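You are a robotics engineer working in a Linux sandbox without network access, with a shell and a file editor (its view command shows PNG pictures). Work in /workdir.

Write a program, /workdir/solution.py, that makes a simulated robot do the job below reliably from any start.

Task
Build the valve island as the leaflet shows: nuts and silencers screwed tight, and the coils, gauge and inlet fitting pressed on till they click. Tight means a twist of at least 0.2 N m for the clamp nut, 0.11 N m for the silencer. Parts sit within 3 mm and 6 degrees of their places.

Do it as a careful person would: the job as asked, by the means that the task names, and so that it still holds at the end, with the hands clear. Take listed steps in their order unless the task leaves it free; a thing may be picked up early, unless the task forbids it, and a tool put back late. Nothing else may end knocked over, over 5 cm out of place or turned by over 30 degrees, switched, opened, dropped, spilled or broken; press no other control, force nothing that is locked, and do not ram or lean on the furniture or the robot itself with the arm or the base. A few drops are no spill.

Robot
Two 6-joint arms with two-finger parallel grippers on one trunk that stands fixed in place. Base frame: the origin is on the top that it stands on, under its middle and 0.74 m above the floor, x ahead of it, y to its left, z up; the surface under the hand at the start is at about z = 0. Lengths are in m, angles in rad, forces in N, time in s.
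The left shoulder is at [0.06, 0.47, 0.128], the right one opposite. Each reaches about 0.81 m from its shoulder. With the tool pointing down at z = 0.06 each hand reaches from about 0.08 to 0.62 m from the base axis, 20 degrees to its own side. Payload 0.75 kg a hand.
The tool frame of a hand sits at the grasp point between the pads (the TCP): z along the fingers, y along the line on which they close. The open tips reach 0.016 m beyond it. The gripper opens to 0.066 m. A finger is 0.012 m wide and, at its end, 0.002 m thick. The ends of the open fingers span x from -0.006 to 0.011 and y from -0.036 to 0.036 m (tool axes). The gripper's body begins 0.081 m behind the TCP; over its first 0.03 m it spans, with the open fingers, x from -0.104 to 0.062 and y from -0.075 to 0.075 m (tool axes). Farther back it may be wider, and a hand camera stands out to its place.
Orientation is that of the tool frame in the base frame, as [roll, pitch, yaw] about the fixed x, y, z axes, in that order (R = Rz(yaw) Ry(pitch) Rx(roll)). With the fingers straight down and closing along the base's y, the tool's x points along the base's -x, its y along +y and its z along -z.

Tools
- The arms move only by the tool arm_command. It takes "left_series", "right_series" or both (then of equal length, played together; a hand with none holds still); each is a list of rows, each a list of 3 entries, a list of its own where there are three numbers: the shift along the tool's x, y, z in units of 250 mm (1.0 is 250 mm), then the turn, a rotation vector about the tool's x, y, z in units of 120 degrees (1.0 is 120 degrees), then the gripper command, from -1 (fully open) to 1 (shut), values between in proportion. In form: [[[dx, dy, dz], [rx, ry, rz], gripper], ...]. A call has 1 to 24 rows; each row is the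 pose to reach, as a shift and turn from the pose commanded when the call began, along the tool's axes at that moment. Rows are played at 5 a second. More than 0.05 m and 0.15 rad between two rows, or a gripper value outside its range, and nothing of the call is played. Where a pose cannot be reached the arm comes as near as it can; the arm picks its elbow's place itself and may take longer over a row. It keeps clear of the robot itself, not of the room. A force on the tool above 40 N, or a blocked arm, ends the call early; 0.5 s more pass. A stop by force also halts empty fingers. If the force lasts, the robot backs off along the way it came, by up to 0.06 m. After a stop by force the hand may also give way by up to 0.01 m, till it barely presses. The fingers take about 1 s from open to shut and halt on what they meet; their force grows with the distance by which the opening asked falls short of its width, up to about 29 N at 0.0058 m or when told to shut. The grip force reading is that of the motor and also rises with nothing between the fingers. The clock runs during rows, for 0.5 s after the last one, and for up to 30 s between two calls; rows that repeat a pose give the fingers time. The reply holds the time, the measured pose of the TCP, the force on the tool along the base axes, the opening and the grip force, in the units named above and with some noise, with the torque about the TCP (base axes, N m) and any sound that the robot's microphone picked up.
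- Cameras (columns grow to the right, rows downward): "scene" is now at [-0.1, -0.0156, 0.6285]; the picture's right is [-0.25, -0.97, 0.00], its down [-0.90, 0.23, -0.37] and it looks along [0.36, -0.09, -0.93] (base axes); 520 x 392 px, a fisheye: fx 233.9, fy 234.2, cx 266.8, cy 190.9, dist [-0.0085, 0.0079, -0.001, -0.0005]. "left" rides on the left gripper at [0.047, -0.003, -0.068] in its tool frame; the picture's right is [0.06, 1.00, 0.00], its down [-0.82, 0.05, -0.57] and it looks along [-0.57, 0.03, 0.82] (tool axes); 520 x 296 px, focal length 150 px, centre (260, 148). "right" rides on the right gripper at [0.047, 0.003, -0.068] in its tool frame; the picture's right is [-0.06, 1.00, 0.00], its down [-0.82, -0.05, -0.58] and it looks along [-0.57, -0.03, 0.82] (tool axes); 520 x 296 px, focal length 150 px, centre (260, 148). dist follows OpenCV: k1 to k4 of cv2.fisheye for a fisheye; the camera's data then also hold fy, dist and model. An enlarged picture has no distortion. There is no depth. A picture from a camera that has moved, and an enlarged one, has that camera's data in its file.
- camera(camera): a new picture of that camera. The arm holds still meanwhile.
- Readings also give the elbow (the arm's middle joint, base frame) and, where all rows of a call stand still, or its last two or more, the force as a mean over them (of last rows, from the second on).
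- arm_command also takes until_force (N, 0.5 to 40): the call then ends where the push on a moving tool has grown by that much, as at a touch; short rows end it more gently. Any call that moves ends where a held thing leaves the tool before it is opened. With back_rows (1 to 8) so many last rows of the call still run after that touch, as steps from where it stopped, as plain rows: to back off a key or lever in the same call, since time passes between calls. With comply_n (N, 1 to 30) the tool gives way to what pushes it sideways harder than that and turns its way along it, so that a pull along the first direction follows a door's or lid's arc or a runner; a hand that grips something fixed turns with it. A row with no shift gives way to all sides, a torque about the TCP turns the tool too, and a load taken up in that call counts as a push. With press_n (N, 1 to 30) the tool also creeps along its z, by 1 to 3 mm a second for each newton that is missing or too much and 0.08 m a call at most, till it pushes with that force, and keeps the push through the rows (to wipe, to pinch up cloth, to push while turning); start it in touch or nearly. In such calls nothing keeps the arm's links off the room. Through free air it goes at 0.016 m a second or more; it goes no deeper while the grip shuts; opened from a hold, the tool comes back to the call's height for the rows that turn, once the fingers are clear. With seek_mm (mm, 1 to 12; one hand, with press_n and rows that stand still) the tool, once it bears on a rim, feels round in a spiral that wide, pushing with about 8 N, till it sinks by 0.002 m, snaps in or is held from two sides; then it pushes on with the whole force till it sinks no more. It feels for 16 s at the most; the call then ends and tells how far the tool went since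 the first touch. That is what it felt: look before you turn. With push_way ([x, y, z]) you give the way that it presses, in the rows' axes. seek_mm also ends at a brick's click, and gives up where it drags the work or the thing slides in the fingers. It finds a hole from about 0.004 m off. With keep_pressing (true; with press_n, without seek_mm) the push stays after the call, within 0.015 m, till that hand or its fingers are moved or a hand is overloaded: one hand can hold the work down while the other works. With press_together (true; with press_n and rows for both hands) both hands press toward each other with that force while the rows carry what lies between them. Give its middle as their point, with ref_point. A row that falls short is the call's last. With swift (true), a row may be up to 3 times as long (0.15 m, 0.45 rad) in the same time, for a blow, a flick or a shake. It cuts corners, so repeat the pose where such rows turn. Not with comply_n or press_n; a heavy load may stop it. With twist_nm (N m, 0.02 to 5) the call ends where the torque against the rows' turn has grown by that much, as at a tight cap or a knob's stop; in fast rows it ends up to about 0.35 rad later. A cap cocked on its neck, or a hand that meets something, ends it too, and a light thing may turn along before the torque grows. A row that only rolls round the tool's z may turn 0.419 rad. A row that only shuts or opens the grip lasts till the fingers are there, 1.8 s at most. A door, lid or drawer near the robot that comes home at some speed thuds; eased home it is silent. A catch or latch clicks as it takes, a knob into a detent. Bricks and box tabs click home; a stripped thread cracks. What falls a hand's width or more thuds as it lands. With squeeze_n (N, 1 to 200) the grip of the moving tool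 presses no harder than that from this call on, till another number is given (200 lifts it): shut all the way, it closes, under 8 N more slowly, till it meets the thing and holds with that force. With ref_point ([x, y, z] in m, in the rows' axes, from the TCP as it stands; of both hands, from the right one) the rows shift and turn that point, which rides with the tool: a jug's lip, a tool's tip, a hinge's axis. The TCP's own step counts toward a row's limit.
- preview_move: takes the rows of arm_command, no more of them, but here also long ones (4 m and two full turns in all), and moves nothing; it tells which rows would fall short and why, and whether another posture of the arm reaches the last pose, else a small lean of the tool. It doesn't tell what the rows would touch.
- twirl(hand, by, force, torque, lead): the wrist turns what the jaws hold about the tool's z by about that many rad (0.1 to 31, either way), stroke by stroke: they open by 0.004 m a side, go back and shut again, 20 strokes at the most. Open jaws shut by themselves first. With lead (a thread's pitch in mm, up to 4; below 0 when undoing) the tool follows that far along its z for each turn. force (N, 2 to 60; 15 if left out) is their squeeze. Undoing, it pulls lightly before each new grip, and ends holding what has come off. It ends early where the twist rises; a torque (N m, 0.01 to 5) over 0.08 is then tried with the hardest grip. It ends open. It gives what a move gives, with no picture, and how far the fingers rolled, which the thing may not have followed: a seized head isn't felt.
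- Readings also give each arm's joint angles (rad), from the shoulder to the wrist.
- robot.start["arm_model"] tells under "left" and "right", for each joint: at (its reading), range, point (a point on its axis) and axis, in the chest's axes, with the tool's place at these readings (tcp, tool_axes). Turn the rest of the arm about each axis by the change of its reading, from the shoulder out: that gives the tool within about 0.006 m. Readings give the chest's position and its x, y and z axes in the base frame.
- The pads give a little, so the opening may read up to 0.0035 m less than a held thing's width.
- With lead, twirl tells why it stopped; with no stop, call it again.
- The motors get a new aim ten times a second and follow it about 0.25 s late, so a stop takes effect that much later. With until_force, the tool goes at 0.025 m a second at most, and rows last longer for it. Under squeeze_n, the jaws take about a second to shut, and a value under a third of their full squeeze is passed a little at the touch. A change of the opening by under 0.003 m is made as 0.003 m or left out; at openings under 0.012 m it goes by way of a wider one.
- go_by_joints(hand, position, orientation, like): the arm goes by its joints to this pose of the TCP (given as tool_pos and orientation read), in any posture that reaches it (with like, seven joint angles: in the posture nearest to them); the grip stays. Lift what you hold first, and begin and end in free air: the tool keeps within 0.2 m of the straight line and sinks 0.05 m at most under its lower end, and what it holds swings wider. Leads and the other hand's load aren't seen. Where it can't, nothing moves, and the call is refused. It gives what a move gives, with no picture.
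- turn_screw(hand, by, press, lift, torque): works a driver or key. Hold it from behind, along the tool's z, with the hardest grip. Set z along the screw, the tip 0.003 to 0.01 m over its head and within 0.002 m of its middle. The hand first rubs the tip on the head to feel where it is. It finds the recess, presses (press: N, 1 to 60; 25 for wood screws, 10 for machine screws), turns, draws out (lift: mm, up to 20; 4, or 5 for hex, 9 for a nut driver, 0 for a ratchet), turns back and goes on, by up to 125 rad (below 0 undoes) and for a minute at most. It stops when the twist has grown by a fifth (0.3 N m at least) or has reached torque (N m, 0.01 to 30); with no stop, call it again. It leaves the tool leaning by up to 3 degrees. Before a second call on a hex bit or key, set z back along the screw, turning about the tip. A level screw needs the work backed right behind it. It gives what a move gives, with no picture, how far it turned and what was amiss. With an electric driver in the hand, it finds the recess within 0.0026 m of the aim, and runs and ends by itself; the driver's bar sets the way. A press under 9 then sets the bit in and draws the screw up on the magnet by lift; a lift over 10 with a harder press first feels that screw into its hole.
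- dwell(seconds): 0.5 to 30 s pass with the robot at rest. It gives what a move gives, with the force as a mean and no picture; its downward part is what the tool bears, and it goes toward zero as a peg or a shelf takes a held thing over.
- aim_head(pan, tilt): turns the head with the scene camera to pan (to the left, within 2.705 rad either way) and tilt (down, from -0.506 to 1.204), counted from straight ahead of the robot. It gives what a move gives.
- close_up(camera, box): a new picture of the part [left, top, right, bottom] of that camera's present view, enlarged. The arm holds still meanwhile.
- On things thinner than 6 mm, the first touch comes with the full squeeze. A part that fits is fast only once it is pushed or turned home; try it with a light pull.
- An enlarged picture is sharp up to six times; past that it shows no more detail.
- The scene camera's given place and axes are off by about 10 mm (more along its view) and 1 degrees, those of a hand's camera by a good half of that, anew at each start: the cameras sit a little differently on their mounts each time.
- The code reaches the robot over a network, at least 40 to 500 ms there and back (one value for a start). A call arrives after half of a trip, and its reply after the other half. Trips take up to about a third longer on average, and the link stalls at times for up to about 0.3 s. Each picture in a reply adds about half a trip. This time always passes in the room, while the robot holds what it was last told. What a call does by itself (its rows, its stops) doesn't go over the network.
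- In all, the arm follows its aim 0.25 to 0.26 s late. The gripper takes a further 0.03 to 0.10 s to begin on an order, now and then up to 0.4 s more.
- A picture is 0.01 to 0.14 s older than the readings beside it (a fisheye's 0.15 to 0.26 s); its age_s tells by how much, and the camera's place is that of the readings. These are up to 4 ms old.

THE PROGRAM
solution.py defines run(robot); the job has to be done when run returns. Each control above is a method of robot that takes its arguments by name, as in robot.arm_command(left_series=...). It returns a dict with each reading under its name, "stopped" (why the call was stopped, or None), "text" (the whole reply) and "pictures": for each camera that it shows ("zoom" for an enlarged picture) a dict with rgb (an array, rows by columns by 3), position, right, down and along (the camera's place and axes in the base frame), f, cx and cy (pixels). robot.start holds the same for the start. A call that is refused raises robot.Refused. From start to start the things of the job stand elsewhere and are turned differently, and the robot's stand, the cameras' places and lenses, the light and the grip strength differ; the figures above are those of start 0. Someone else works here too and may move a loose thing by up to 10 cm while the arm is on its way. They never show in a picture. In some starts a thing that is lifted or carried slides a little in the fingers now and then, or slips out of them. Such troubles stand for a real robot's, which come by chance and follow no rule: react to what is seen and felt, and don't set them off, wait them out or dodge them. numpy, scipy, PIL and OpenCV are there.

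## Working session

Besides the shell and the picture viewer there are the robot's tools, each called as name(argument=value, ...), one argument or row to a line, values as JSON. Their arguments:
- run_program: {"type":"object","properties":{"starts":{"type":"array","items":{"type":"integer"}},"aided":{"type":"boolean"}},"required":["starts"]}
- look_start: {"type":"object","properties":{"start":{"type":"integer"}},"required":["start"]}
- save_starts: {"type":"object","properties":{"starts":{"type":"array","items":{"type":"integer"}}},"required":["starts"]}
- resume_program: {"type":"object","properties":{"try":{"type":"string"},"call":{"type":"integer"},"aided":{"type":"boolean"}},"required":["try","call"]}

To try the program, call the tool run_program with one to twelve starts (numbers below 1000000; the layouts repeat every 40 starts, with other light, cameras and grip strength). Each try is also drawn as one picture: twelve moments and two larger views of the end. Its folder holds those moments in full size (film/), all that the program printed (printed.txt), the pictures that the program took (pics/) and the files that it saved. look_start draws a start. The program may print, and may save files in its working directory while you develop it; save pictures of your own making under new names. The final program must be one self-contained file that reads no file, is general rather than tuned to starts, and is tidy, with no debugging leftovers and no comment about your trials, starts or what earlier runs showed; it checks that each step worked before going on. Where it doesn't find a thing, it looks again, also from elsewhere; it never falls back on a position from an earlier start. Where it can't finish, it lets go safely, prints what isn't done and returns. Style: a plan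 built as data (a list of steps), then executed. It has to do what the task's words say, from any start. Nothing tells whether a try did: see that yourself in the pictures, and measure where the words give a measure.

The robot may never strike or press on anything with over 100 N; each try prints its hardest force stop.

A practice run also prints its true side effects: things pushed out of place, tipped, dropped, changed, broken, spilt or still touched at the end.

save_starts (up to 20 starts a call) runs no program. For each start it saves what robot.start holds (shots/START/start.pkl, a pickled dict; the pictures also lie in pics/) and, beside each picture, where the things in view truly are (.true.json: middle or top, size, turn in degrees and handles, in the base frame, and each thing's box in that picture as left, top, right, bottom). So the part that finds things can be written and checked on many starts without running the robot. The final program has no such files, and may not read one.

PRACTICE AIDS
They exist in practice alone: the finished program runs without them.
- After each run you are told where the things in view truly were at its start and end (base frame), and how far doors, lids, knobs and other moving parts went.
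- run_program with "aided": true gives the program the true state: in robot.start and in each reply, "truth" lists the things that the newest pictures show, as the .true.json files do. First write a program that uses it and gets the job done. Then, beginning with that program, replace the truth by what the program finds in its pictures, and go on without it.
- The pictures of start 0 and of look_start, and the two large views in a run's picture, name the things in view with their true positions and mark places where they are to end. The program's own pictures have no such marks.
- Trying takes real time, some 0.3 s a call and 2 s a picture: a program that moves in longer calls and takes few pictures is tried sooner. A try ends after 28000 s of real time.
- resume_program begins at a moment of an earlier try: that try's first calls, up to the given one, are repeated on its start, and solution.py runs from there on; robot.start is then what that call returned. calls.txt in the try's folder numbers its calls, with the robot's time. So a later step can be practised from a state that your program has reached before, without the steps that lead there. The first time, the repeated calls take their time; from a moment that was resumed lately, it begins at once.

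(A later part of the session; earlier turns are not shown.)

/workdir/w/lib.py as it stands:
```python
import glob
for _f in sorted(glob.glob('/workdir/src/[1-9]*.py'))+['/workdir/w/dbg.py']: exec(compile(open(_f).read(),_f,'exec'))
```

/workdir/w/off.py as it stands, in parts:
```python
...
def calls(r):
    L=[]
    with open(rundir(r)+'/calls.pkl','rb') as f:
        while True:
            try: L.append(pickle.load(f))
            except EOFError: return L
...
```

```bash
cd /workdir; cat src/70_planning.py src/80_worker.py
```

```text
# ---------------------------------------------------------------- choosing holds and ways

LOOK_HEIGHT, TRAVEL_HEIGHT = 0.06, 0.12
REGRASP_COST = 6.0
TO_CAMERA = unit(np.array([0.047, 0, -0.08]))     # from between the fingertips, in the tool's axes


class Grasps:
    """All tool poses, in the frame of a part, in which the hand can hold it."""

    def __init__(self, kind):
        rows = []
        for point, axis, width, depth, cost in kind.holds:
            zero = -EZ if abs(axis[2]) < 0.5 else EX
            for y, angle in itertools.product((axis, -axis), np.arange(24) * 15 * DEG):
                z = rot(axis * angle) @ zero
                R = np.c_[np.cross(y, z), y, z]
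                T = pose(R, point - R @ (0.003 * (z[2] > -0.99), 0, depth))
                if distance_to(PALM_SOLIDS, apply(inv(T), kind.corners)).min() > 0.005:
                    rows.append((T, width, cost))
        self.T, self.width, self.cost = (np.array(column) for column in zip(*rows))
        self.slant = np.arccos(np.clip(-self.T[:, 2, 2], -1, 1))

    def turned(self, U):
        other = copy.copy(self)
        other.T = U @ self.T
        return other


GRASPS = {kind: Grasps(kind) for kind in KINDS.values()}


@dataclass(eq=False)
class Spot:
    """A pose for a part, on the bench or, where it slides into place, on the manifold."""
    T: np.ndarray
    slide: float = 0.0
    final: bool = False


@dataclass
class Hop:
    """One pick and place."""
    arm: Arm
    grasp: np.ndarray
    width: float
    spot: Spot
    cost: float


class Surroundings:
    """What a hand must keep clear of."""

    def __init__(self, bench, without=None):
        self.bench, self.without = bench, without
        self.cloud = bench.cloud(without)
        self.tree = cKDTree(self.cloud)
        self.solids = np.concatenate([moved_solids(s.solid, T) for s, T in bench.members(without)])
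        self.tall = np.concatenate([bench.leaflet.solid, ROBOT.solid])

    def finger_room(self, T, opening):
        """How much room the fingers have; their tips may come close to what is under them."""
        tips = apply(T, hand_corners(opening)[np.r_[0:4, 12:16]])
        if min(tips[:, 2].min(), distance_to(self.solids, tips).min()) < 0:
            return -1.0
        near = self.cloud[self.tree.query_ball_point(apply(T, (0, 0, -0.03)), 0.085)]
        local = apply(inv(shift(z=2.5 * MM) @ T), near)
        return distance_to(finger_solids(opening), local).min() if len(near) else 1.0

    def palm_room(self, T):
        near = self.cloud[self.tree.query_ball_point(apply(T, (0, 0, -0.13)), 0.14)]
        lowest = apply(T, hand_corners(0)[24:])[:, 2].min()
        return min(lowest, distance_to(PALM_SOLIDS, apply(inv(T), near)).min() if len(near) else 1.0)

    def arm_room(self, arm, T):
        _, _, elbow, wrist = forward(arm.shoulder, inverse(arm.shoulder, T), True)
        return distance_to(self.tall, np.linspace(wrist, elbow, 6)).min() - 0.04

    def crowding(self, arm, T, width):
        """The cost of coming down to a pose with the fingers a little wider than the width."""
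        fingers = self.finger_room(T, min(width + 0.006, FULL_OPENING))
        if fingers < 1 * MM:
            return np.inf
        body = min(self.palm_room(T), self.palm_room(shift(z=LOOK_HEIGHT) @ T), self.arm_room(arm, T))
        return np.inf if body < 0.004 else 1.5 * ramp(body, 0.015, 0.004) + 0.5 * ramp(fingers, 0.003, 0.001)

    def widest(self, T, width):
        """The widest useful opening for which there is room."""
        openings = [min(width + 2 * margin * MM, FULL_OPENING) for margin in (9, 7, 5, 4, 3)]
        return next((o for o in openings if self.finger_room(T, o) > 2.5 * MM), openings[-1])

    def free_poses(self, kind):
        """Poses in which a part may be put down for a new hold."""
        flat = cKDTree(self.cloud[self.cloud[:, 2] < 0.2, :2])
        grid = cuboid(np.arange(0.09, 0.52, 0.015), np.arange(-0.36, 0.37, 0.015), (0,))
        room = flat.query(grid[:, :2])[0]
        merit, spots = np.minimum(room, kind.radius + 0.035) - 0.02 * np.abs(grid[:, 1]), []
        for _ in range(8):
            at = grid[merit.argmax()]
            merit[np.linalg.norm(grid - at, axis=1) < 0.08] = -1
            for down, yaw in itertools.product(kind.rests[:3], np.arange(12) * 30 * DEG):
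                T = kind.resting(down, yaw, at)
                if flat.query(apply(T, kind.cloud[::5])[:, :2])[0].min() > 0.014:
                    spots.append(T)
        return spots


def reach_costs(arms, grasps, spot, most_slant=np.pi):
    """For each arm and grasp, how awkward it is to hold the part at a spot, apart from obstacles."""
    T = spot.T @ grasps.T
    lean, roll = np.arccos(np.clip(-T[:, 2, 2], -1, 1)), np.abs(T[:, 2, 1])
    costs = np.full((len(arms), len(T)), np.inf)
    use = (lean < 62 * DEG) & (roll < 0.3) & (grasps.slant <= most_slant)
    slope = np.arccos(np.clip(T[:, 2, :3] @ TO_CAMERA, -1, 1))
    plain = 1.2 * lean ** 2 + 0.6 * lean + 3 * roll + grasps.cost / 2 + 4 * (spot.slide > 0) * ramp(slope, 0.55, 1.4)
    for row, arm in zip(costs, arms):
        row[use] = np.maximum(arm.effort(T[use]), arm.effort(shift(z=spot.slide + 0.04) @ T[use])) + plain[use]
    return costs.ravel()


def cheapest_way(costs, finals):
    """The cheapest chain of (spot, hold) pairs from spot 0 to one of the next so many; the rest are way stations."""
    goal = costs[1:1 + finals]
    levels = [(goal.min(0), 1 + goal.argmin(0), None)]
    stations = costs[1 + finals:]
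    for _ in range(3 if len(stations) else 0):
        onward = stations + levels[-1][0]
        via = stations + (onward.min(1) + REGRASP_COST)[:, None]
        levels.append((via.min(0), 1 + finals + via.argmin(0), onward.argmin(1)))
    totals = np.array([costs[0] + level[0] for level in levels])
    depth, hold = np.unravel_index(totals.argmin(), totals.shape)
    total, chain = totals[depth, hold], [(0, hold)]
    for _, spots, next_holds in levels[depth::-1]:
        chain.append((spots[hold], hold))
        if next_holds is not None:
            spot, hold = spots[hold], next_holds[spots[hold] - 1 - finals]
            chain.append((spot, hold))
    return total, chain


def plan_hop(arms, bench, part, step, banned=(), earlier=None):
    """The first pick and place on the best way that takes a part to its seat."""
    lying = part.kind.shape.rolls and abs(part.T[2, 2]) < 0.98
    roll = spin(lying * np.arctan2(part.T[2, 0], -part.T[2, 1]))
    grasps, around, seat = GRASPS[part.kind].turned(roll), Surroundings(bench, part), bench.manifold @ step.T
    most_slant = {"lay": 31, "press": 1, "screw": 1}[step.finish] * DEG
    finals = [Spot(seat @ S, step.slide * MM, True) for S in part.kind.symmetries]
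    spots = [Spot(part.T)] + finals
    costs = np.array([reach_costs(arms, grasps, spot, most_slant if spot.final else np.pi) for spot in spots])
    if earlier is not None:
        turns = np.einsum("nij,ij->n", grasps.T[:, :3, :3], earlier.grasp[:3, :3])
        costs[0] += np.concatenate([1.5 * ((arm is not earlier.arm) | (turns < 2.9)) for arm in arms])
    checked, direct = set(), True
    while True:
        total, chain = cheapest_way(costs, len(finals))
        if direct and total > REGRASP_COST:
            stations = [Spot(T @ inv(roll)) for T in around.free_poses(part.kind)]
            if step.in_port:
                stations += [Spot(seat @ spin(k * 15 * DEG), step.slide * MM) for k in range(24)]
            spots, direct = spots + stations, False
            costs = np.vstack([costs] + [reach_costs(arms, grasps, s) + 1.5 * (s.slide == 0) for s in stations])
            continue
        if not np.isfinite(total):
            raise Setback(f"no hand can bring the {part.kind.name} to its place")
        news = [link for link in chain if link not in checked]
        for index, hold in news:
            arm, k = arms[hold // len(grasps.T)], hold % len(grasps.T)
            T = spots[index].T @ grasps.T[k]
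            refused = any(who is arm and gap(T, U)[0] < 0.02 and gap(T, U)[1] < 20 * DEG for who, U in banned)
            costs[index, hold] += 8 * refused + around.crowding(arm, T, grasps.width[k])
            checked.add((index, hold))
        if not news:
            arm, k = divmod(chain[0][1], len(grasps.T))
            DEV.say("hop", part.kind.name, arms[arm].side, "cost", total, "legs", len(chain) // 2, "slant", grasps.slant[k] / DEG, "checked", len(checked), DEV.mmdeg(part.T), "->", DEV.mmdeg(spots[chain[1][0]].T))  #dev
            return Hop(arms[arm], grasps.T[k], grasps.width[k], spots[chain[1][0]], total)


def safe_way(arm, bench, goal, load):
    """Joint readings that lead up, across and down to a pose; load holds points that ride with the tool."""
    points = np.vstack([hand_corners(FULL_OPENING), load])

    def raised(T):
        T = shift(z=max(0.0, TRAVEL_HEIGHT - apply(T, points)[:, 2].min())) @ T
        for _ in range(25):
            outward = unit((T[:3, 3] - arm.shoulder) * (1, 1, 0))
            if np.isnan(arm.solve(T)).any() or arm.solve(T)[2] < 0.45:
                T = pose(rot(np.cross(outward, EZ) * 3 * DEG) @ T[:3, :3], T[:3, 3] + EZ * MM)
            elif distance_to(bench.leaflet.solid, apply(T, points)).min() < 0.012:
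                T = shift(*(0.01 * EZ - 0.012 * outward)) @ T
            else:
                break
        return T

    start = arm.tool
    if norm((start - goal)[:2, 3]) < 0.015 and gap(start, goal)[1] < 12 * DEG:
        return arm.straight(start, goal)
    up, down = raised(start), raised(goal)
    a, b = arm.solve(up), arm.solve(down)
    count = int(max(np.abs(b - a).max() / 0.3, gap(up, down)[0] / 0.085)) + 1
    across = [arm.solve(raised(arm.tool_at(a + (b - a) * k / count))) for k in range(1, count + 1)]
    if np.isnan(across).any():
        raise Setback(f"there is no way there for the {arm.side} arm")
    return arm.straight(start, up) + across + (arm.straight(down, goal) if gap(down, goal)[0] > MM else [])


# ---------------------------------------------------------------- looking around

HEAD_TILT = 1.1
SURVEY_TILES = [(xs, (y - 0.2, y + 0.2)) for xs in ((-0.04, 0.35), (0.32, 0.74)) for y in (0.19, -0.19, 0.57, -0.57)]
STUDY_VIEWS = (     # how far from the manifold's middle, lean, roll, opening
    (0.03, -0.2, 0.0, 0.066), (0.05, 0.1, 1.0, 0.066), (0.06, -0.1, -1.3, 0.03),
    (0.08, 0.15, -2.2, 0.066), (-0.04, 0.3, 0.0, 0.045), (0.0, -0.2, 2.0, 0.03))
NO_LOAD = np.zeros((0, 3))
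SURE_SCORE = 0.62


def fisheye_pixels(picture, points):
    local = apply(inv(camera_pose(picture)), points)
    radius = np.hypot(local[:, 0], local[:, 1]) + 1e-9
    angle = np.arctan2(radius, local[:, 2])
    angle = angle * np.polyval([*picture["dist"][::-1], 1], angle ** 2)
    return local[:, :2] * (angle / radius)[:, None] * (picture["f"], picture["fy"]) + (picture["cx"], picture["cy"])


def ball(centre, radius):
    return centre + np.vstack([np.eye(3), -np.eye(3), circle(4, np.pi / 4)]) * radius


class Observer:
    """Keeps the picture of the bench up to date."""

    def __init__(self, robot):
        self.link = Link(robot)
        self.arms = [Arm(self.link, side) for side in SHOULDERS]
        self.bench = Bench()
        self.head_mount = np.eye(4)

    def park(self, arm):
        T = pose(pointing_down(0), arm.shoulder + (0.22, 0, 0.21))
        if gap(arm.tool, T)[0] > 0.04:
            known = self.bench.manifold is not None
            arm.run(safe_way(arm, self.bench, T, NO_LOAD) if known else [arm.solve(T)])

    def travel(self, arm, T, load=NO_LOAD):
        for other in self.arms:
            if other is not arm:
                self.park(other)
        arm.run(safe_way(arm, self.bench, T, load), hold=1)
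        if gap(arm.tool, T)[0] > 3 * MM:
            arm.line(T, hold=1)

    def head_views(self):
        for arm in self.arms:
            self.park(arm)
        self.link.call("aim_head", pan=0.0, tilt=HEAD_TILT)
        whole, views = self.link.picture("scene"), []
        limit = np.array(whole["rgb"].shape[1::-1])
        for xs, ys in SURVEY_TILES:
            uv = fisheye_pixels(whole, cuboid(xs, ys, (0,)))
            picture = self.link.picture("scene", (*np.maximum(uv.min(0), 0), *np.minimum(uv.max(0), limit)))
            views.append(View.of(picture, self.link.gains["scene"], camera_pose(picture)))
        return views

    def prepare(self):
        views = self.head_views()
        seen = self.bench.find_fixtures(plan_view(views))
        if seen is None:
            raise Setback("the manifold is not in sight")
        self.bench.find_leaflet(plan_view(views))
        for arm in self.arms:
            self.study(arm)
        self.head_correction = self.bench.manifold @ inv(seen)
        self.survey(views)

    def survey(self, views=None):
        plan = plan_view([view.at(self.head_correction @ view.T) for view in views or self.head_views()])
        self.bench.loose = self.bench.find_parts(plan, self.bench.missing([]))
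        DEV.show("survey", plan, Shape.union(self.bench.members()), Fit(np.eye(4), len(self.bench.loose)))  #dev
        DEV.say([(p.kind.name, round(float(p.score), 2)) for p in self.bench.loose])  #dev

    def study(self, arm):
        """Looks at the manifold from several sides to learn how the arm and its camera truly stand."""
        for along, lean, roll, opening in STUDY_VIEWS:
            spot = self.bench.manifold[:3, 3] + unit(arm.shoulder * EY) * along
            yaw = np.arctan2(*(spot - arm.shoulder)[1::-1])
            R = pointing_down(yaw, lean) @ rot(EZ * roll)
            sight = R @ unit(arm.mount()[:3, 2] + 2.5 * EZ)
            T = pose(R, spot + sight * 0.215 / sight[2] - R @ arm.mount()[:3, 3])
            while not np.isfinite(arm.effort(T)) and norm((T[:3, 3] - arm.shoulder)[:2]) > 0.3:
                T = shift(*(-0.02 * np.array([np.cos(yaw), np.sin(yaw), 0]))) @ T
            arm.grip = opening
            arm.run([arm.solve(T)], hold=4)
            self.learn(arm, arm.look())
        arm.grip = FULL_OPENING
        self.park(arm)

    def learn(self, arm, view):
        arm.study_fingers(view)
        fit = search_island(view, self.bench.island(), self.bench.manifold, arm.fingers())
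        DEV.show("study", view, MANIFOLD, fit, arm.fingers())  #dev
        if fit.edges > 0.72 and fit.seen > 300:
            arm.note(view, fit, np.zeros(3))
        self.bench.manifold = calibrate(self.arms, self.bench.manifold)

    def sight_island(self, arm, view, near, blockers):
        """The manifold's pose as this hand's camera has it, most exact near a point."""
        T, shape = self.bench.manifold, self.bench.island()
        pivot, blockers = apply(inv(T), near), np.concatenate([blockers, arm.fingers()])
        spread = [0.003] * 3 + [0.5 * DEG] * 3
        fit = refine([view], shape, arm.drift @ T, (3, 2.2, 1.4, 0.9, 0.6), spread, blockers, pivot, T)
        if fit.edges < 0.7:
            starts = [shift(*step) @ T for step in ball(np.zeros(3), 4 * MM)]
            fits = [refine([view], shape, U, (4, 3, 2, 1.2, 0.7), spread, blockers, pivot, T) for U in starts]
            fit = max(fits + [fit], key=lambda f: f.edges)
        DEV.show("island", view, shape, fit, blockers)  #dev
        DEV.say("island", fit.edges, fit.seen, (apply(fit.T, pivot) - near) / MM, rotvec(fit.T @ inv(T)) / DEG)  #dev
        if fit.edges < 0.45:
            raise Setback("the manifold is not seen well enough")
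        arm.drift = fit.T @ inv(T)
        return fit.T

    def sight_part(self, arm, view, part):
        """Finds a loose part again close to where it should be."""
        kind, middle = part.kind, part.middle
        blockers = np.concatenate([self.bench.solids(middle, 0.12 + kind.radius, part), arm.fingers()])
        spread = [0.02, 0.02, 3 * MM, 2 * DEG, 2 * DEG, 1]
        poses = [shift(*middle) @ spin(k * 8 * DEG) @ shift(*-middle) @ part.T for k in (0, -1, 1)]
        fit = locate([view], kind.shape, kind.centre, poses, 0.014, grain_for(kind), spread, blockers, 3)
        if fit.score < 0.8:
            floor = kind.lowest(part.T)
            other = locate_resting([view], kind, view.project(middle), floor, 0.02, blockers)
            fit = other if other.score > fit.score + 0.02 else fit
        DEV.show(kind.name, view, kind.shape, fit, blockers)  #dev
        DEV.say("part", kind.name, fit.score, (apply(fit.T, kind.centre) - middle) / MM, "low", kind.lowest(fit.T) / MM)  #dev
        return fit

    def sight_held(self, arm, view, hold):
        """Measures anew how the part sits between the fingers."""
        kind, view, fingers = hold.part.kind, view.at(arm.mount()), finger_solids(arm.opening + 0.001)
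        spread, pivot = [4 * MM, 1 * MM, 4 * MM, 2 * DEG, 6 * DEG, 4 * DEG], apply(inv(hold.T), EZ * 0.008)
        fit = refine([view], kind.shape, hold.T, (2.5, 1.8, 1.2, 0.8, 0.5, 0.4), spread, fingers, pivot)
        if fit.score < 0.82:
            sight = unit(apply(hold.T, pivot) - view.eye)
            poses = [shift(*(sight * depth + EZ * 0.008)) @ spin(turn * DEG, EY) @ shift(z=-0.008) @ hold.T
                     for depth in (-0.005, 0, 0.005) for turn in range(-30, 31, 6)]
            other = locate([view], kind.shape, pivot, poses, 0.012, 0.7 * MM, spread, fingers, 4, 0.4, sight)
            fit = other if other.score > fit.score + 0.02 else fit
        DEV.show("held", view, kind.shape, fit, fingers)  #dev
        DEV.say("held", fit.score, (apply(fit.T, pivot) - apply(hold.T, pivot)) / MM, rotvec(fit.T @ inv(hold.T)) / DEG)  #dev
        if fit.score > 0.45:
            hold.T = fit.T
        return fit.score


# ---------------------------------------------------------------- handling parts

@dataclass
class Hold:
    """A part in a hand, with its pose in the tool's frame."""
    arm: Arm
    part: Part
    T: np.ndarray
    width: float

    @property
    def load(self):
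        return apply(self.T, self.part.kind.corners)

    @property
    def pose(self):
        return self.arm.tool @ self.T


class Worker(Observer):
    def __init__(self, robot):
        super().__init__(robot)
        self.hold = None
        self.banned = []

    def approach(self, part, step):
        """Brings a hand over the part and looks; returns the plan and the tool pose for the grasp."""
        hop = plan_hop(self.arms, self.bench, part, step, self.banned)
        for _ in range(3):
            arm = hop.arm
            arm.grip = FULL_OPENING
            self.travel(arm, shift(z=LOOK_HEIGHT) @ part.T @ hop.grasp)
            fit = self.sight_part(arm, arm.look(ball(part.middle, part.kind.radius + 0.018)), part)
            if fit.score < SURE_SCORE - 0.15:
                self.bench.loose.remove(part)
                raise Setback(f"the {part.kind.name} is not where it was")
            seen = part.kind.nearest(fit.T, part.T)
            lift = part.kind.lowest(seen) - part.kind.lowest(part.T)
            part.T = shift(z=-lift) @ seen
            hop = plan_hop(self.arms, self.bench, part, step, self.banned, hop)
            T = seen @ hop.grasp
            if hop.arm is arm and gap(shift(z=LOOK_HEIGHT) @ T, arm.tool)[0] < 0.025 and gap(T, arm.tool)[1] < 25 * DEG:
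                return hop, T
        raise Setback(f"no steady view of the {part.kind.name}")

    def pick(self, part, hop, T):
        arm = hop.arm
        arm.grip = Surroundings(self.bench, part).widest(part.T @ hop.grasp, hop.width)
        arm.run(arm.straight(arm.tool, shift(z=0.045) @ T) + arm.straight(shift(z=0.045) @ T, shift(z=0.022) @ T)[1:], 0.4, hold=1)
        arm.settle(shift(z=0.022) @ T, across=0.8 * MM, along=3 * MM, yaw=1.5 * DEG, tries=1)
        arm.line(T, 0.2, hold=1)
        DEV.say("at grasp", DEV.mmdeg(inv(T) @ arm.tool))  #dev
        if (arm.tool - T)[2, 3] > 1.2 * MM:
            arm.line(T, 0.1, hold=1)
            DEV.say("at grasp", DEV.mmdeg(inv(T) @ arm.tool))  #dev
        if (arm.tool - T)[2, 3] > 3 * MM:
            self.banned.append((arm, T))
            raise Setback(f"the fingers did not get down beside the {part.kind.name}")
        held = inv(arm.tool) @ T @ inv(hop.grasp)
        arm.set_grip(0.0)
        DEV.say("gripped", arm.opening / MM, hop.width / MM, self.link.readings[arm.side + "_gripper_force"])  #dev
        if not -4.5 * MM < arm.opening - hop.width < 2.5 * MM:
            arm.set_grip(hop.width + 0.012)
            raise Setback(f"the fingers did not close on the {part.kind.name}")
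        held[1, 3] += (inv(hop.grasp) - held)[1, 3]
        self.bench.loose.remove(part)
        self.hold = Hold(arm, part, held, hop.width)

    def goal_for(self, T):
        """The tool pose that gives the held part this pose."""
        return T @ inv(self.hold.T)

    def line_up(self, spot, height, free_turn):
        """Looks at the part and the manifold together, then brings the part to a height over its seat."""
        hold, arm, kind = self.hold, self.hold.arm, self.hold.part.kind
        view = arm.look(np.vstack([apply(hold.pose, kind.corners), ball(spot.T[:3, 3] + EZ * spot.slide, 0.04)]))
        self.sight_held(arm, view, hold)
        manifold = self.sight_island(arm, view, spot.T[:3, 3], moved_solids(kind.shape.solid, hold.pose))
        seat = manifold @ inv(self.bench.manifold) @ spot.T
        if free_turn:
            seat[:3, :3] = swing(hold.pose[:3, 2], seat[:3, 2]) @ hold.pose[:3, :3]
        DEV.say("off", DEV.mmdeg(inv(seat) @ hold.pose))  #dev
        T = self.goal_for(shift(z=height) @ seat)
        if (arm.tool - T)[2, 3] > 3 * MM:
            arm.line(T, 0.15, hold=4)
        n = DEV.n  #dev
        arm.settle(T, hold.T[:3, 3], across=0.65 * MM, along=3 * MM, yaw=0.6 * MM / kind.radius, tries=4)
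        DEV.say("settled", DEV.n - n, DEV.mmdeg(inv(seat) @ hold.pose))  #dev
        return seat

    def lower(self, seat, height, pace=0.08):
        """Lowers the held part toward a height over its seat; returns the height that it got to."""
        hold = self.hold
        hold.arm.line(self.goal_for(shift(z=height) @ seat), pace, hold=1, free=False)
        DEV.say("lowered to", height / MM, DEV.mmdeg(inv(seat) @ hold.pose), self.link.readings[hold.arm.side + "_ft_force"])  #dev
        return (hold.pose - seat)[2, 3]

    def release(self, margin=3 * MM):
        hold, arm = self.hold, self.hold.arm
        hold.part.T = hold.pose
        arm.set_grip(hold.width + 2 * margin)
        self.bench.loose.append(hold.part)
        self.hold = None
```

```bash
cd /workdir; cat src/95_dev.py w/xc.py w/x4.py w/x3.py w/sh.py w/off.py build.sh; cat runs/013_start1/calls.txt | tail -45
```

```text
import pickle, time, os, sys, traceback
from PIL import Image
np.set_printoptions(precision=2, suppress=True, linewidth=200)
class Dev:
    def __init__(s): s.n = 0; s.clock = 0; s.ims = []; s.t0 = time.time(); s.truth = []; s.calls = []; s.f = None; s.echo = False; s.c0 = time.process_time()
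    def call(s, control, arguments, reply):
        s.n += 1; s.clock = reply.get('clock', s.clock)
        if reply.get('truth'): s.truth = reply['truth']
        r = dict(reply); r['pictures'] = {k: {a: b for a, b in p.items() if a != 'rgb'} for k, p in (reply.get('pictures') or {}).items()}
        with open('calls.pkl', 'ab') as f: pickle.dump((control, arguments, r), f)
        keys = ('clock', 'left_', 'right_', 'chest', 'head')
        extra = [l for l in reply['text'].split('\n') if l.strip() and not l.startswith(keys) and 'joints allow' not in l]
        if control not in ('camera', 'close_up') and (extra or reply.get('stopped')): s.say('   >', control, {k: v for k, v in arguments.items() if 'series' not in k}, reply.get('stopped'), ' | '.join(extra)[:600])
    def say(s, *a):
        a = [f'[{s.n} {s.clock:.0f}s]'] + [round(float(x), 2) if isinstance(x, (float, np.floating)) else x for x in a]
        if s.echo: print(*a)
        else:
            with open('log.txt', 'a') as f: print(*a, file=f)
    def mmdeg(s, T): x = untwist(T); return np.r_[x[:3] * 1e3, x[3:] / DEG]
    def show(s, tag, view, shape, fit, blockers=NO_SOLIDS):
        im = np.nan_to_num(view.rgb).clip(0, 255).astype(np.uint8).copy()
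        edges, _ = visible(shape, fit.T, view.eye, blockers); used, uv, n, off, st = match_edges(view, fit.T, edges, 2)
        for p, o, k in zip(view.project(apply(fit.T, used[:, :3])), off, st):
            cv2.circle(im, tuple(np.round(p * 16).astype(int).tolist()), 8, (0, 255, 0) if k > .3 and abs(o) < 1.3 else (255, 0, 0), -1, cv2.LINE_AA, 4)
        cv2.putText(im, f'{s.n} {tag} {fit.score:.2f} e{fit.edges:.2f}', (2, 14), 0, .5, (255, 255, 0))
        os.makedirs('dbg', exist_ok=True); Image.fromarray(im).save(f'dbg/{s.n:04d}_{len(s.ims):03d}_{tag.replace(" ", "_")}.jpg', quality=88); s.ims.append(tag)
    def snap(s, tag, view):
        im = np.nan_to_num(view.rgb).clip(0, 255).astype(np.uint8).copy(); cv2.putText(im, f'{s.n} {tag}', (2, 14), 0, .5, (255, 255, 0))
        os.makedirs('dbg', exist_ok=True); Image.fromarray(im).save(f'dbg/{s.n:04d}_{len(s.ims):03d}_{tag.replace(" ", "_")}.jpg', quality=88); s.ims.append(tag)
    def keep(s, name, obj): pickle.dump(obj, open(name + '.pkl', 'wb'))
    def state(s, w):
        b = w.bench; parts = lambda ps: [(p.kind.name, p.T, p.score) for p in ps]
        return dict(n=s.n, gains=w.link.gains, head=w.head_correction, manifold=b.manifold, holder=b.holder, rack=b.rack, leaflet=vars(b.leaflet), loose=parts(b.loose), installed=parts(b.installed),
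                    arms=[{**{k: v for k, v in vars(a).items() if k not in ('link', 'sightings')}, 'sightings': [vars(x) for x in a.sightings]} for a in w.arms])
    def save(s, w): os.makedirs('st', exist_ok=True); s.keep(f'st/{s.n}', s.state(w)); s.say('saved', 'real', int(time.time() - s.t0), 'cpu', int(time.process_time() - s.c0))
    def load(s, robot, path):
        d = pickle.load(open(path, 'rb')); s.n = d['n']
        robot.start['pictures'] = {**{a['side']: a['lens'] for a in d['arms']}, 'scene': d['arms'][0]['lens']}
        w = Worker(robot); b = w.bench; w.link.gains = d['gains']; w.head_correction = d['head']; b.manifold, b.holder, b.rack = d['manifold'], d['holder'], d['rack']; vars(b.leaflet).update(d['leaflet'])
        b.loose, b.installed = ([Part(KINDS[n], T, sc) for n, T, sc in d[k]] for k in ('loose', 'installed'))
        for a, e in zip(w.arms, d['arms']): vars(a).update(e); a.sightings = [Sighting(**x) for x in e['sightings']]
        return w
DEV = Dev()
def carry(w,part,step):
    hop,T=w.approach(part,step); w.pick(part,hop,T); arm=hop.arm; spot=hop.spot
    w.travel(arm,w.goal_for(shift(z=spot.slide+.016)@spot.T),w.hold.load); return hop
def side(w,arm,P,tag):
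    DEV.snap(tag,arm.look(ball(P,.035)))
def result(w,arm,part,step):
    P=apply(w.bench.manifold@step.T,part.kind.centre)
    v=arm.look(ball(P,.05)); f=w.sight_part(arm,v,part); M=w.sight_island(arm,v,P,moved_solids(part.kind.shape.solid,f.T))
    DEV.say('result',DEV.mmdeg(inv(M@step.T)@part.kind.nearest(f.T,M@step.T))); part.T=w.bench.manifold@inv(M)@f.T
def press(w,seat,n,rows=8,**o):
    arm=w.hold.arm; way=(arm.tool[:3,:3].T@-EZ).tolist()
    arm.play([arm.aim]*rows,press_n=n,push_way=way,**o); DEV.say('pressed',n,DEV.mmdeg(inv(seat)@w.hold.pose),w.link.readings[arm.side+'_ft_force'])
def run(robot):
  w=DEV.load(robot,'/workdir/runs/012_start1/st/38.pkl'); b=w.bench
  try:
    step=PLAN[1]
    part=max((p for p in b.loose if p.kind is step.kind),key=lambda p:p.middle[0])
    hop=carry(w,part,step); arm=hop.arm; spot=hop.spot
    w.line_up(spot,spot.slide+.003,True); seat=w.line_up(spot,spot.slide+.003,True)
    h=w.lower(seat,spot.slide-.004); side(w,arm,seat[:3,3]+EZ*.02,'in1')
    press(w,seat,8,2,seek_mm=4); side(w,arm,seat[:3,3]+EZ*.02,'in2')
    w.release(); side(w,arm,seat[:3,3]+EZ*.02,'rel'); arm.line(shift(z=.05)@arm.tool); result(w,arm,part,step)
    DEV.save(w)
    hop,T=w.approach(part,step); w.pick(part,hop,T); arm=hop.arm
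    for k in range(3):
        r=w.link.call('twirl',hand=arm.side,by=6.3,force=20,torque=.18,lead=1.0); arm.resume(); DEV.say(DEV.mmdeg(inv(seat)@w.hold.pose),arm.opening); side(w,arm,seat[:3,3]+EZ*.02,'tw')
    w.release(); arm.line(shift(z=.05)@arm.tool); result(w,arm,part,step)
  except Exception: DEV.say(traceback.format_exc())
def run(robot):
    w=Worker(robot); w.prepare(); b=w.bench; DEV.save(w)
    for step in PLAN[2:4]+PLAN[6:7]:
      try:
        part=min((p for p in b.loose if p.kind is step.kind),key=lambda p:norm(p.middle-b.manifold[:3,3]))
        hop,T=w.approach(part,step); w.pick(part,hop,T); arm=hop.arm; spot=hop.spot
        w.travel(arm,w.goal_for(shift(z=spot.slide+.016)@spot.T),w.hold.load)
        w.line_up(spot,spot.slide+.003,False); seat=w.line_up(spot,spot.slide+.003,False)
        h=w.lower(seat,spot.slide-.005)
        DEV.snap('in',arm.look(ball(seat[:3,3],.04)))
        if h<spot.slide-.002: h=w.lower(seat,-.001,.15)
        w.release(); arm.line(shift(z=.04)@arm.tool)
        v=arm.look(ball(seat[:3,3],.05)); f=w.sight_part(arm,v,part); M=w.sight_island(arm,v,seat[:3,3],moved_solids(part.kind.shape.solid,f.T))
        DEV.say('result',DEV.mmdeg(inv(M@step.T)@part.kind.nearest(f.T,M@step.T)))
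        b.loose.remove(part); b.installed.append(Part(part.kind,step.T)); DEV.save(w)
      except Exception: DEV.say(traceback.format_exc()); break
import sys,glob,re,os
from PIL import Image
# sh.py RUNPREFIX cols scale regex [from to]
run=sorted(glob.glob(f'/workdir/runs/{sys.argv[1]}*'))[0]; cols=int(sys.argv[2]); sc=float(sys.argv[3])
fs=[f for f in sorted(glob.glob(run+'/dbg/*.jpg')) if re.search(sys.argv[4],os.path.basename(f)) and (len(sys.argv)<6 or int(sys.argv[5])<=int(os.path.basename(f)[:4])<=int(sys.argv[6]))][:24]
if os.path.exists('/workdir/w/c.png'): os.remove('/workdir/w/c.png')
ims=[Image.open(f) for f in fs]; ims=[i.resize((int(i.width*sc),int(i.height*sc)),Image.LANCZOS) for i in ims]
w=max(i.width for i in ims); h=max(i.height for i in ims); W=Image.new('RGB',(w*cols,h*((len(ims)+cols-1)//cols)))
for k,i in enumerate(ims): W.paste(i,((k%cols)*w,(k//cols)*h))
W.save('/workdir/w/c.png'); print(len(ims))
exec(open('/workdir/w/lib.py').read())
import json,os
def loadpic(p):
    d=json.load(open(p[:-4]+'.json')); d['rgb']=np.array(Image.open(p).convert('RGB')); return d
def rundir(r): return sorted(glob.glob(f'/workdir/runs/{r}*'))[0]
def calls(r):
    L=[]
    with open(rundir(r)+'/calls.pkl','rb') as f:
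        while True:
            try: L.append(pickle.load(f))
            except EOFError: return L
def rd(r,side): return pose(Rotation.from_euler("xyz", r[side + "_orientation"]).as_matrix(), r[side + "_tool_pos"])
#!/bin/bash
# build.sh final | dev [extra files]
cd /workdir
if [ "$1" = final ]; then cat src/[1-8]*.py src/90*.py | grep -v '#dev$' > solution.py; else shift; cat src/[1-9]*.py "$@" > solution.py; fi
python3 -m py_compile solution.py && wc -l solution.py
33 70.9 s camera
34 77.7 s arm_command
35 77.9 s camera
36 84.6 s arm_command
37 84.7 s camera
38 90.6 s arm_command
39 95.8 s arm_command
40 97.0 s arm_command
41 97.2 s close_up
42 101.3 s arm_command
43 103.4 s arm_command
44 104.5 s arm_command
45 105.6 s arm_command
46 111.0 s arm_command
47 113.1 s arm_command
48 114.4 s arm_command
49 114.5 s close_up
50 117.3 s arm_command
51 117.5 s close_up
52 119.3 s arm_command
53 120.8 s arm_command
54 122.2 s arm_command
55 123.7 s arm_command
56 123.8 s close_up
57 140.7 s arm_command
58 140.9 s close_up
59 142.0 s arm_command
60 142.1 s close_up
61 144.3 s arm_command
62 144.4 s close_up
63 150.3 s arm_command
64 150.4 s close_up
65 152.9 s arm_command
66 154.4 s arm_command
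67 156.4 s arm_command
68 157.7 s arm_command
69 220.4 s twirl
70 220.7 s close_up
71 282.9 s twirl
72 283.0 s close_up
73 350.9 s twirl
74 351.0 s close_up
75 352.5 s arm_command
76 354.6 s arm_command
77 354.8 s close_up
```

```bash
cd /workdir; python3 w/sh.py 013 3 1 ''; python3 - <<'E'
exec(open('/workdir/w/off.py').read())
for c,a,r in calls('013'):
    if c=='twirl' or 'seek_mm' in a: print(c,a.keys()); print(r['text']); print({k:v for k,v in r.items() if k not in('text','pictures') and not k.startswith('left')})
E
```

```text
16
arm_command dict_keys(['right_series', 'press_n', 'push_way', 'seek_mm'])
clock: 140.7
left_tool_pos: [0.264, 0.4836, 0.3389]
left_orientation: [3.119, -0.051, 3.107]
left_ft_force: [1.4, 0.1, -0.3]
left_mean force: [0.34, -0.05, 0.12]
left_wrist_torque: [-0.01, -0.02, 0.02]
left_opening: 0.066
left_gripper_force: 0.1
left_joint angles: [-0.04, -0.408, 0.0, 1.599, -0.03, 2.0, -0.087]
left_elbow: [-0.0041, 0.4667, 0.4269]
right_tool_pos: [0.2587, -0.1942, 0.056]
right_orientation: [-3.14, 1.03, -1.295]
right_ft_force: [-3.4, -4.6, 11.9]
right_mean force: [0.94, 0.42, 10.01]
right_wrist_torque: [0.15, 0.13, -0.16]
right_opening: 0.0164
right_gripper_force: 32.6
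right_joint angles: [0.424, 0.173, 0.0, 2.41, 1.379, 1.042, -2.491]
right_elbow: [0.16, -0.425, 0.413]
right joints allow a turn about the tool's z of: [5.411, -0.524]
the right tool went since the first touch: [-0.0018, 0.0031, -0.0004]
chest position: [-0.0001, 0.0001, 0.1282]
chest axes: [[1.0, 0.0, 0.0001], [0.0, 1.0, -0.0001], [-0.0001, 0.0001, 1.0]]
head pan, tilt: [-0.002, 1.101]
{'stopped': None, 'clock': 140.7, 'right_tool_pos': [0.2587, -0.1942, 0.056], 'right_orientation': [-3.14, 1.03, -1.295], 'right_ft_force': [-3.4, -4.6, 11.9], 'right_mean force': [0.94, 0.42, 10.01], 'right_wrist_torque': [0.15, 0.13, -0.16], 'right_opening': 0.0164, 'right_gripper_force': 32.6, 'right_joint angles': [0.424, 0.173, 0.0, 2.41, 1.379, 1.042, -2.491], 'right_elbow': [0.16, -0.425, 0.413], "right joints allow a turn about the tool's z of": [5.411, -0.524], 'the right tool went since the first touch': [-0.0018, 0.0031, -0.0004], 'chest position': [-0.0001, 0.0001, 0.1282], 'chest axes': [[1.0, 0.0, 0.0001], [0.0, 1.0, -0.0001], [-0.0001, 0.0001, 1.0]], 'head pan, tilt': [-0.002, 1.101]}
twirl dict_keys(['hand', 'by', 'force', 'torque', 'lead'])
clock: 220.4
left_tool_pos: [0.2638, 0.4836, 0.3391]
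left_orientation: [3.119, -0.051, 3.107]
left_ft_force: [0.7, 0.8, -0.1]
left_mean force: [-0.1, -0.03, -0.03]
left_wrist_torque: [0.03, -0.03, 0.02]
left_opening: 0.066
left_gripper_force: 0.0
left_joint angles: [-0.04, -0.408, 0.0, 1.599, -0.03, 2.0, -0.087]
left_elbow: [-0.005, 0.467, 0.427]
right_tool_pos: [0.272, -0.1882, 0.0565]
right_orientation: [3.122, 0.04, 1.489]
right_ft_force: [1.4, 1.5, -0.3]
right_mean force: [0.93, 1.74, 0.83]
right_wrist_torque: [-0.07, 0.12, -0.03]
right_opening: 0.0658
right_gripper_force: 0.0
right_joint angles: [0.946, 0.148, 0.0, 1.983, -0.042, 1.033, 2.62]
right_elbow: [0.12, -0.3861, 0.4159]
chest position: [-0.0001, 0.0001, 0.1282]
chest axes: [[1.0, 0.0, 0.0], [0.0, 1.0, 0.0], [0.0, 0.0, 1.0]]
head pan, tilt: [-0.002, 1.101]
fingers rolled: 5.952
strokes: 4
{'stopped': None, 'clock': 220.4, 'right_tool_pos': [0.272, -0.1882, 0.0565], 'right_orientation': [3.122, 0.04, 1.489], 'right_ft_force': [1.4, 1.5, -0.3], 'right_mean force': [0.93, 1.74, 0.83], 'right_wrist_torque': [-0.07, 0.12, -0.03], 'right_opening': 0.0658, 'right_gripper_force': 0.0, 'right_joint angles': [0.946, 0.148, 0.0, 1.983, -0.042, 1.033, 2.62], 'right_elbow': [0.12, -0.3861, 0.4159], 'chest position': [-0.0001, 0.0001, 0.1282], 'chest axes': [[1.0, 0.0, 0.0], [0.0, 1.0, 0.0], [0.0, 0.0, 1.0]], 'head pan, tilt': [-0.002, 1.101], 'fingers rolled': 5.952, 'strokes': 4}
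twirl dict_keys(['hand', 'by', 'force', 'torque', 'lead'])
clock: 282.9
left_tool_pos: [0.2638, 0.4836, 0.3391]
left_orientation: [3.119, -0.051, 3.107]
left_ft_force: [0.2, 0.0, 0.8]
left_mean force: [0.1, 0.06, -0.03]
left_wrist_torque: [-0.01, -0.02, -0.01]
left_opening: 0.066
left_gripper_force: 0.0
left_joint angles: [-0.04, -0.408, 0.0, 1.599, -0.03, 2.0, -0.087]
left_elbow: [-0.005, 0.467, 0.427]
right_tool_pos: [0.2714, -0.1882, 0.0475]
right_orientation: [-3.135, 0.036, 1.559]
right_ft_force: [1.3, 0.7, -1.2]
right_mean force: [0.44, 1.47, -0.7]
right_wrist_torque: [-0.1, 0.12, -0.03]
right_opening: 0.0659
right_gripper_force: 0.0
right_joint angles: [0.935, 0.171, 0.0, 1.99, -0.017, 1.016, 2.529]
right_elbow: [0.125, -0.3821, 0.414]
chest position: [-0.0001, 0.0001, 0.1282]
chest axes: [[1.0, 0.0, 0.0], [0.0, 1.0, 0.0], [0.0, 0.0, 1.0]]
head pan, tilt: [-0.002, 1.101]
fingers rolled: 1.361
strokes: 2
{'stopped': None, 'clock': 282.9, 'right_tool_pos': [0.2714, -0.1882, 0.0475], 'right_orientation': [-3.135, 0.036, 1.559], 'right_ft_force': [1.3, 0.7, -1.2], 'right_mean force': [0.44, 1.47, -0.7], 'right_wrist_torque': [-0.1, 0.12, -0.03], 'right_opening': 0.0659, 'right_gripper_force': 0.0, 'right_joint angles': [0.935, 0.171, 0.0, 1.99, -0.017, 1.016, 2.529], 'right_elbow': [0.125, -0.3821, 0.414], 'chest position': [-0.0001, 0.0001, 0.1282], 'chest axes': [[1.0, 0.0, 0.0], [0.0, 1.0, 0.0], [0.0, 0.0, 1.0]], 'head pan, tilt': [-0.002, 1.101], 'fingers rolled': 1.361, 'strokes': 2}
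twirl dict_keys(['hand', 'by', 'force', 'torque', 'lead'])
clock: 350.9
left_tool_pos: [0.2638, 0.4836, 0.3391]
left_orientation: [3.119, -0.051, 3.107]
left_ft_force: [0.3, -0.4, 0.8]
left_mean force: [-0.15, 0.21, -0.14]
left_wrist_torque: [0.02, 0.0, -0.01]
left_opening: 0.066
left_gripper_force: 0.0
left_joint angles: [-0.04, -0.408, 0.0, 1.599, -0.03, 2.0, -0.087]
left_elbow: [-0.005, 0.467, 0.427]
right_tool_pos: [0.271, -0.1858, 0.0513]
right_orientation: [-3.131, 0.038, 1.43]
right_ft_force: [-3.2, -3.8, -0.5]
right_mean force: [-3.29, -4.1, -0.32]
right_wrist_torque: [0.16, -0.06, -0.04]
right_opening: 0.066
right_gripper_force: 0.1
right_joint angles: [0.937, 0.171, 0.0, 1.972, -0.01, 1.037, 2.655]
right_elbow: [0.125, -0.3821, 0.414]
chest position: [-0.0001, 0.0001, 0.1282]
chest axes: [[1.0, 0.0, 0.0], [0.0, 1.0, 0.0], [0.0, 0.0, 1.0]]
head pan, tilt: [-0.002, 1.101]
fingers rolled: 6.056
strokes: 5
{'stopped': None, 'clock': 350.9, 'right_tool_pos': [0.271, -0.1858, 0.0513], 'right_orientation': [-3.131, 0.038, 1.43], 'right_ft_force': [-3.2, -3.8, -0.5], 'right_mean force': [-3.29, -4.1, -0.32], 'right_wrist_torque': [0.16, -0.06, -0.04], 'right_opening': 0.066, 'right_gripper_force': 0.1, 'right_joint angles': [0.937, 0.171, 0.0, 1.972, -0.01, 1.037, 2.655], 'right_elbow': [0.125, -0.3821, 0.414], 'chest position': [-0.0001, 0.0001, 0.1282], 'chest axes': [[1.0, 0.0, 0.0], [0.0, 1.0, 0.0], [0.0, 0.0, 1.0]], 'head pan, tilt': [-0.002, 1.101], 'fingers rolled': 6.056, 'strokes': 5}
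```

View /workdir/w/c.png

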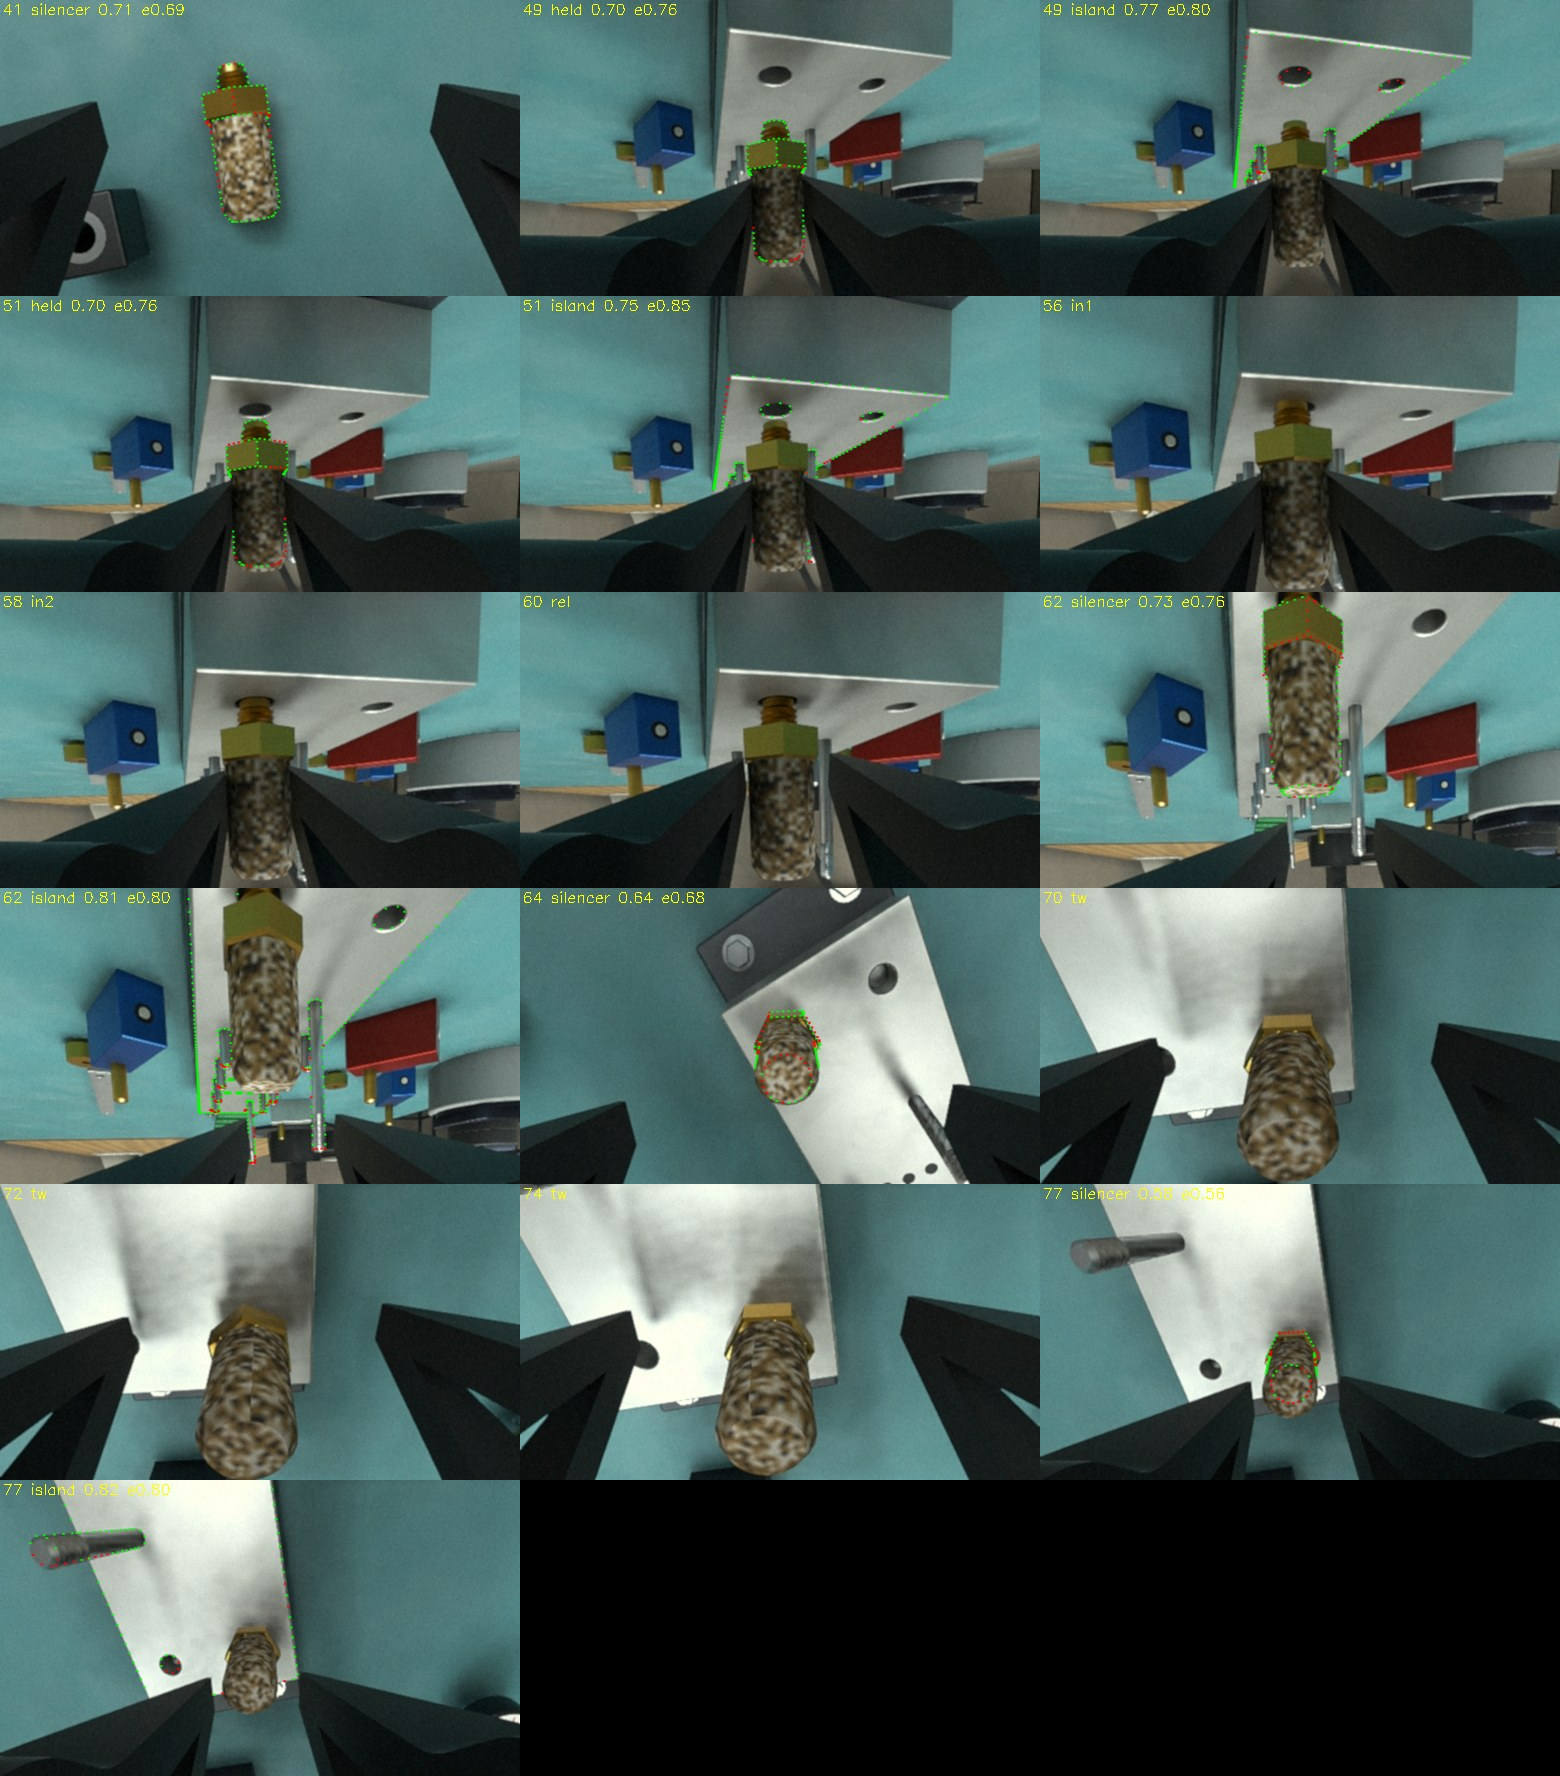

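```bash
cd /workdir; cat runs/013_start1/printed.txt; ls runs/013_start1/film runs/013_start1/pics | head -80
```

```text
runs/013_start1/film:
00_0s.png
01_17s.png
02_35s.png
03_47s.png
04_59s.png
05_78s.png
06_96s.png
07_111s.png
08_124s.png
09_150s.png
10_283s.png
11_355s.png

runs/013_start1/pics:
055_zoom.json
055_zoom.png
065_zoom.json
065_zoom.png
068_zoom.json
068_zoom.png
074_zoom.json
074_zoom.png
077_zoom.json
077_zoom.png
079_zoom.json
079_zoom.png
081_zoom.json
081_zoom.png
084_zoom.json
084_zoom.png
091_zoom.json
091_zoom.png
094_zoom.json
094_zoom.png
097_zoom.json
097_zoom.png
100_zoom.json
100_zoom.png
```

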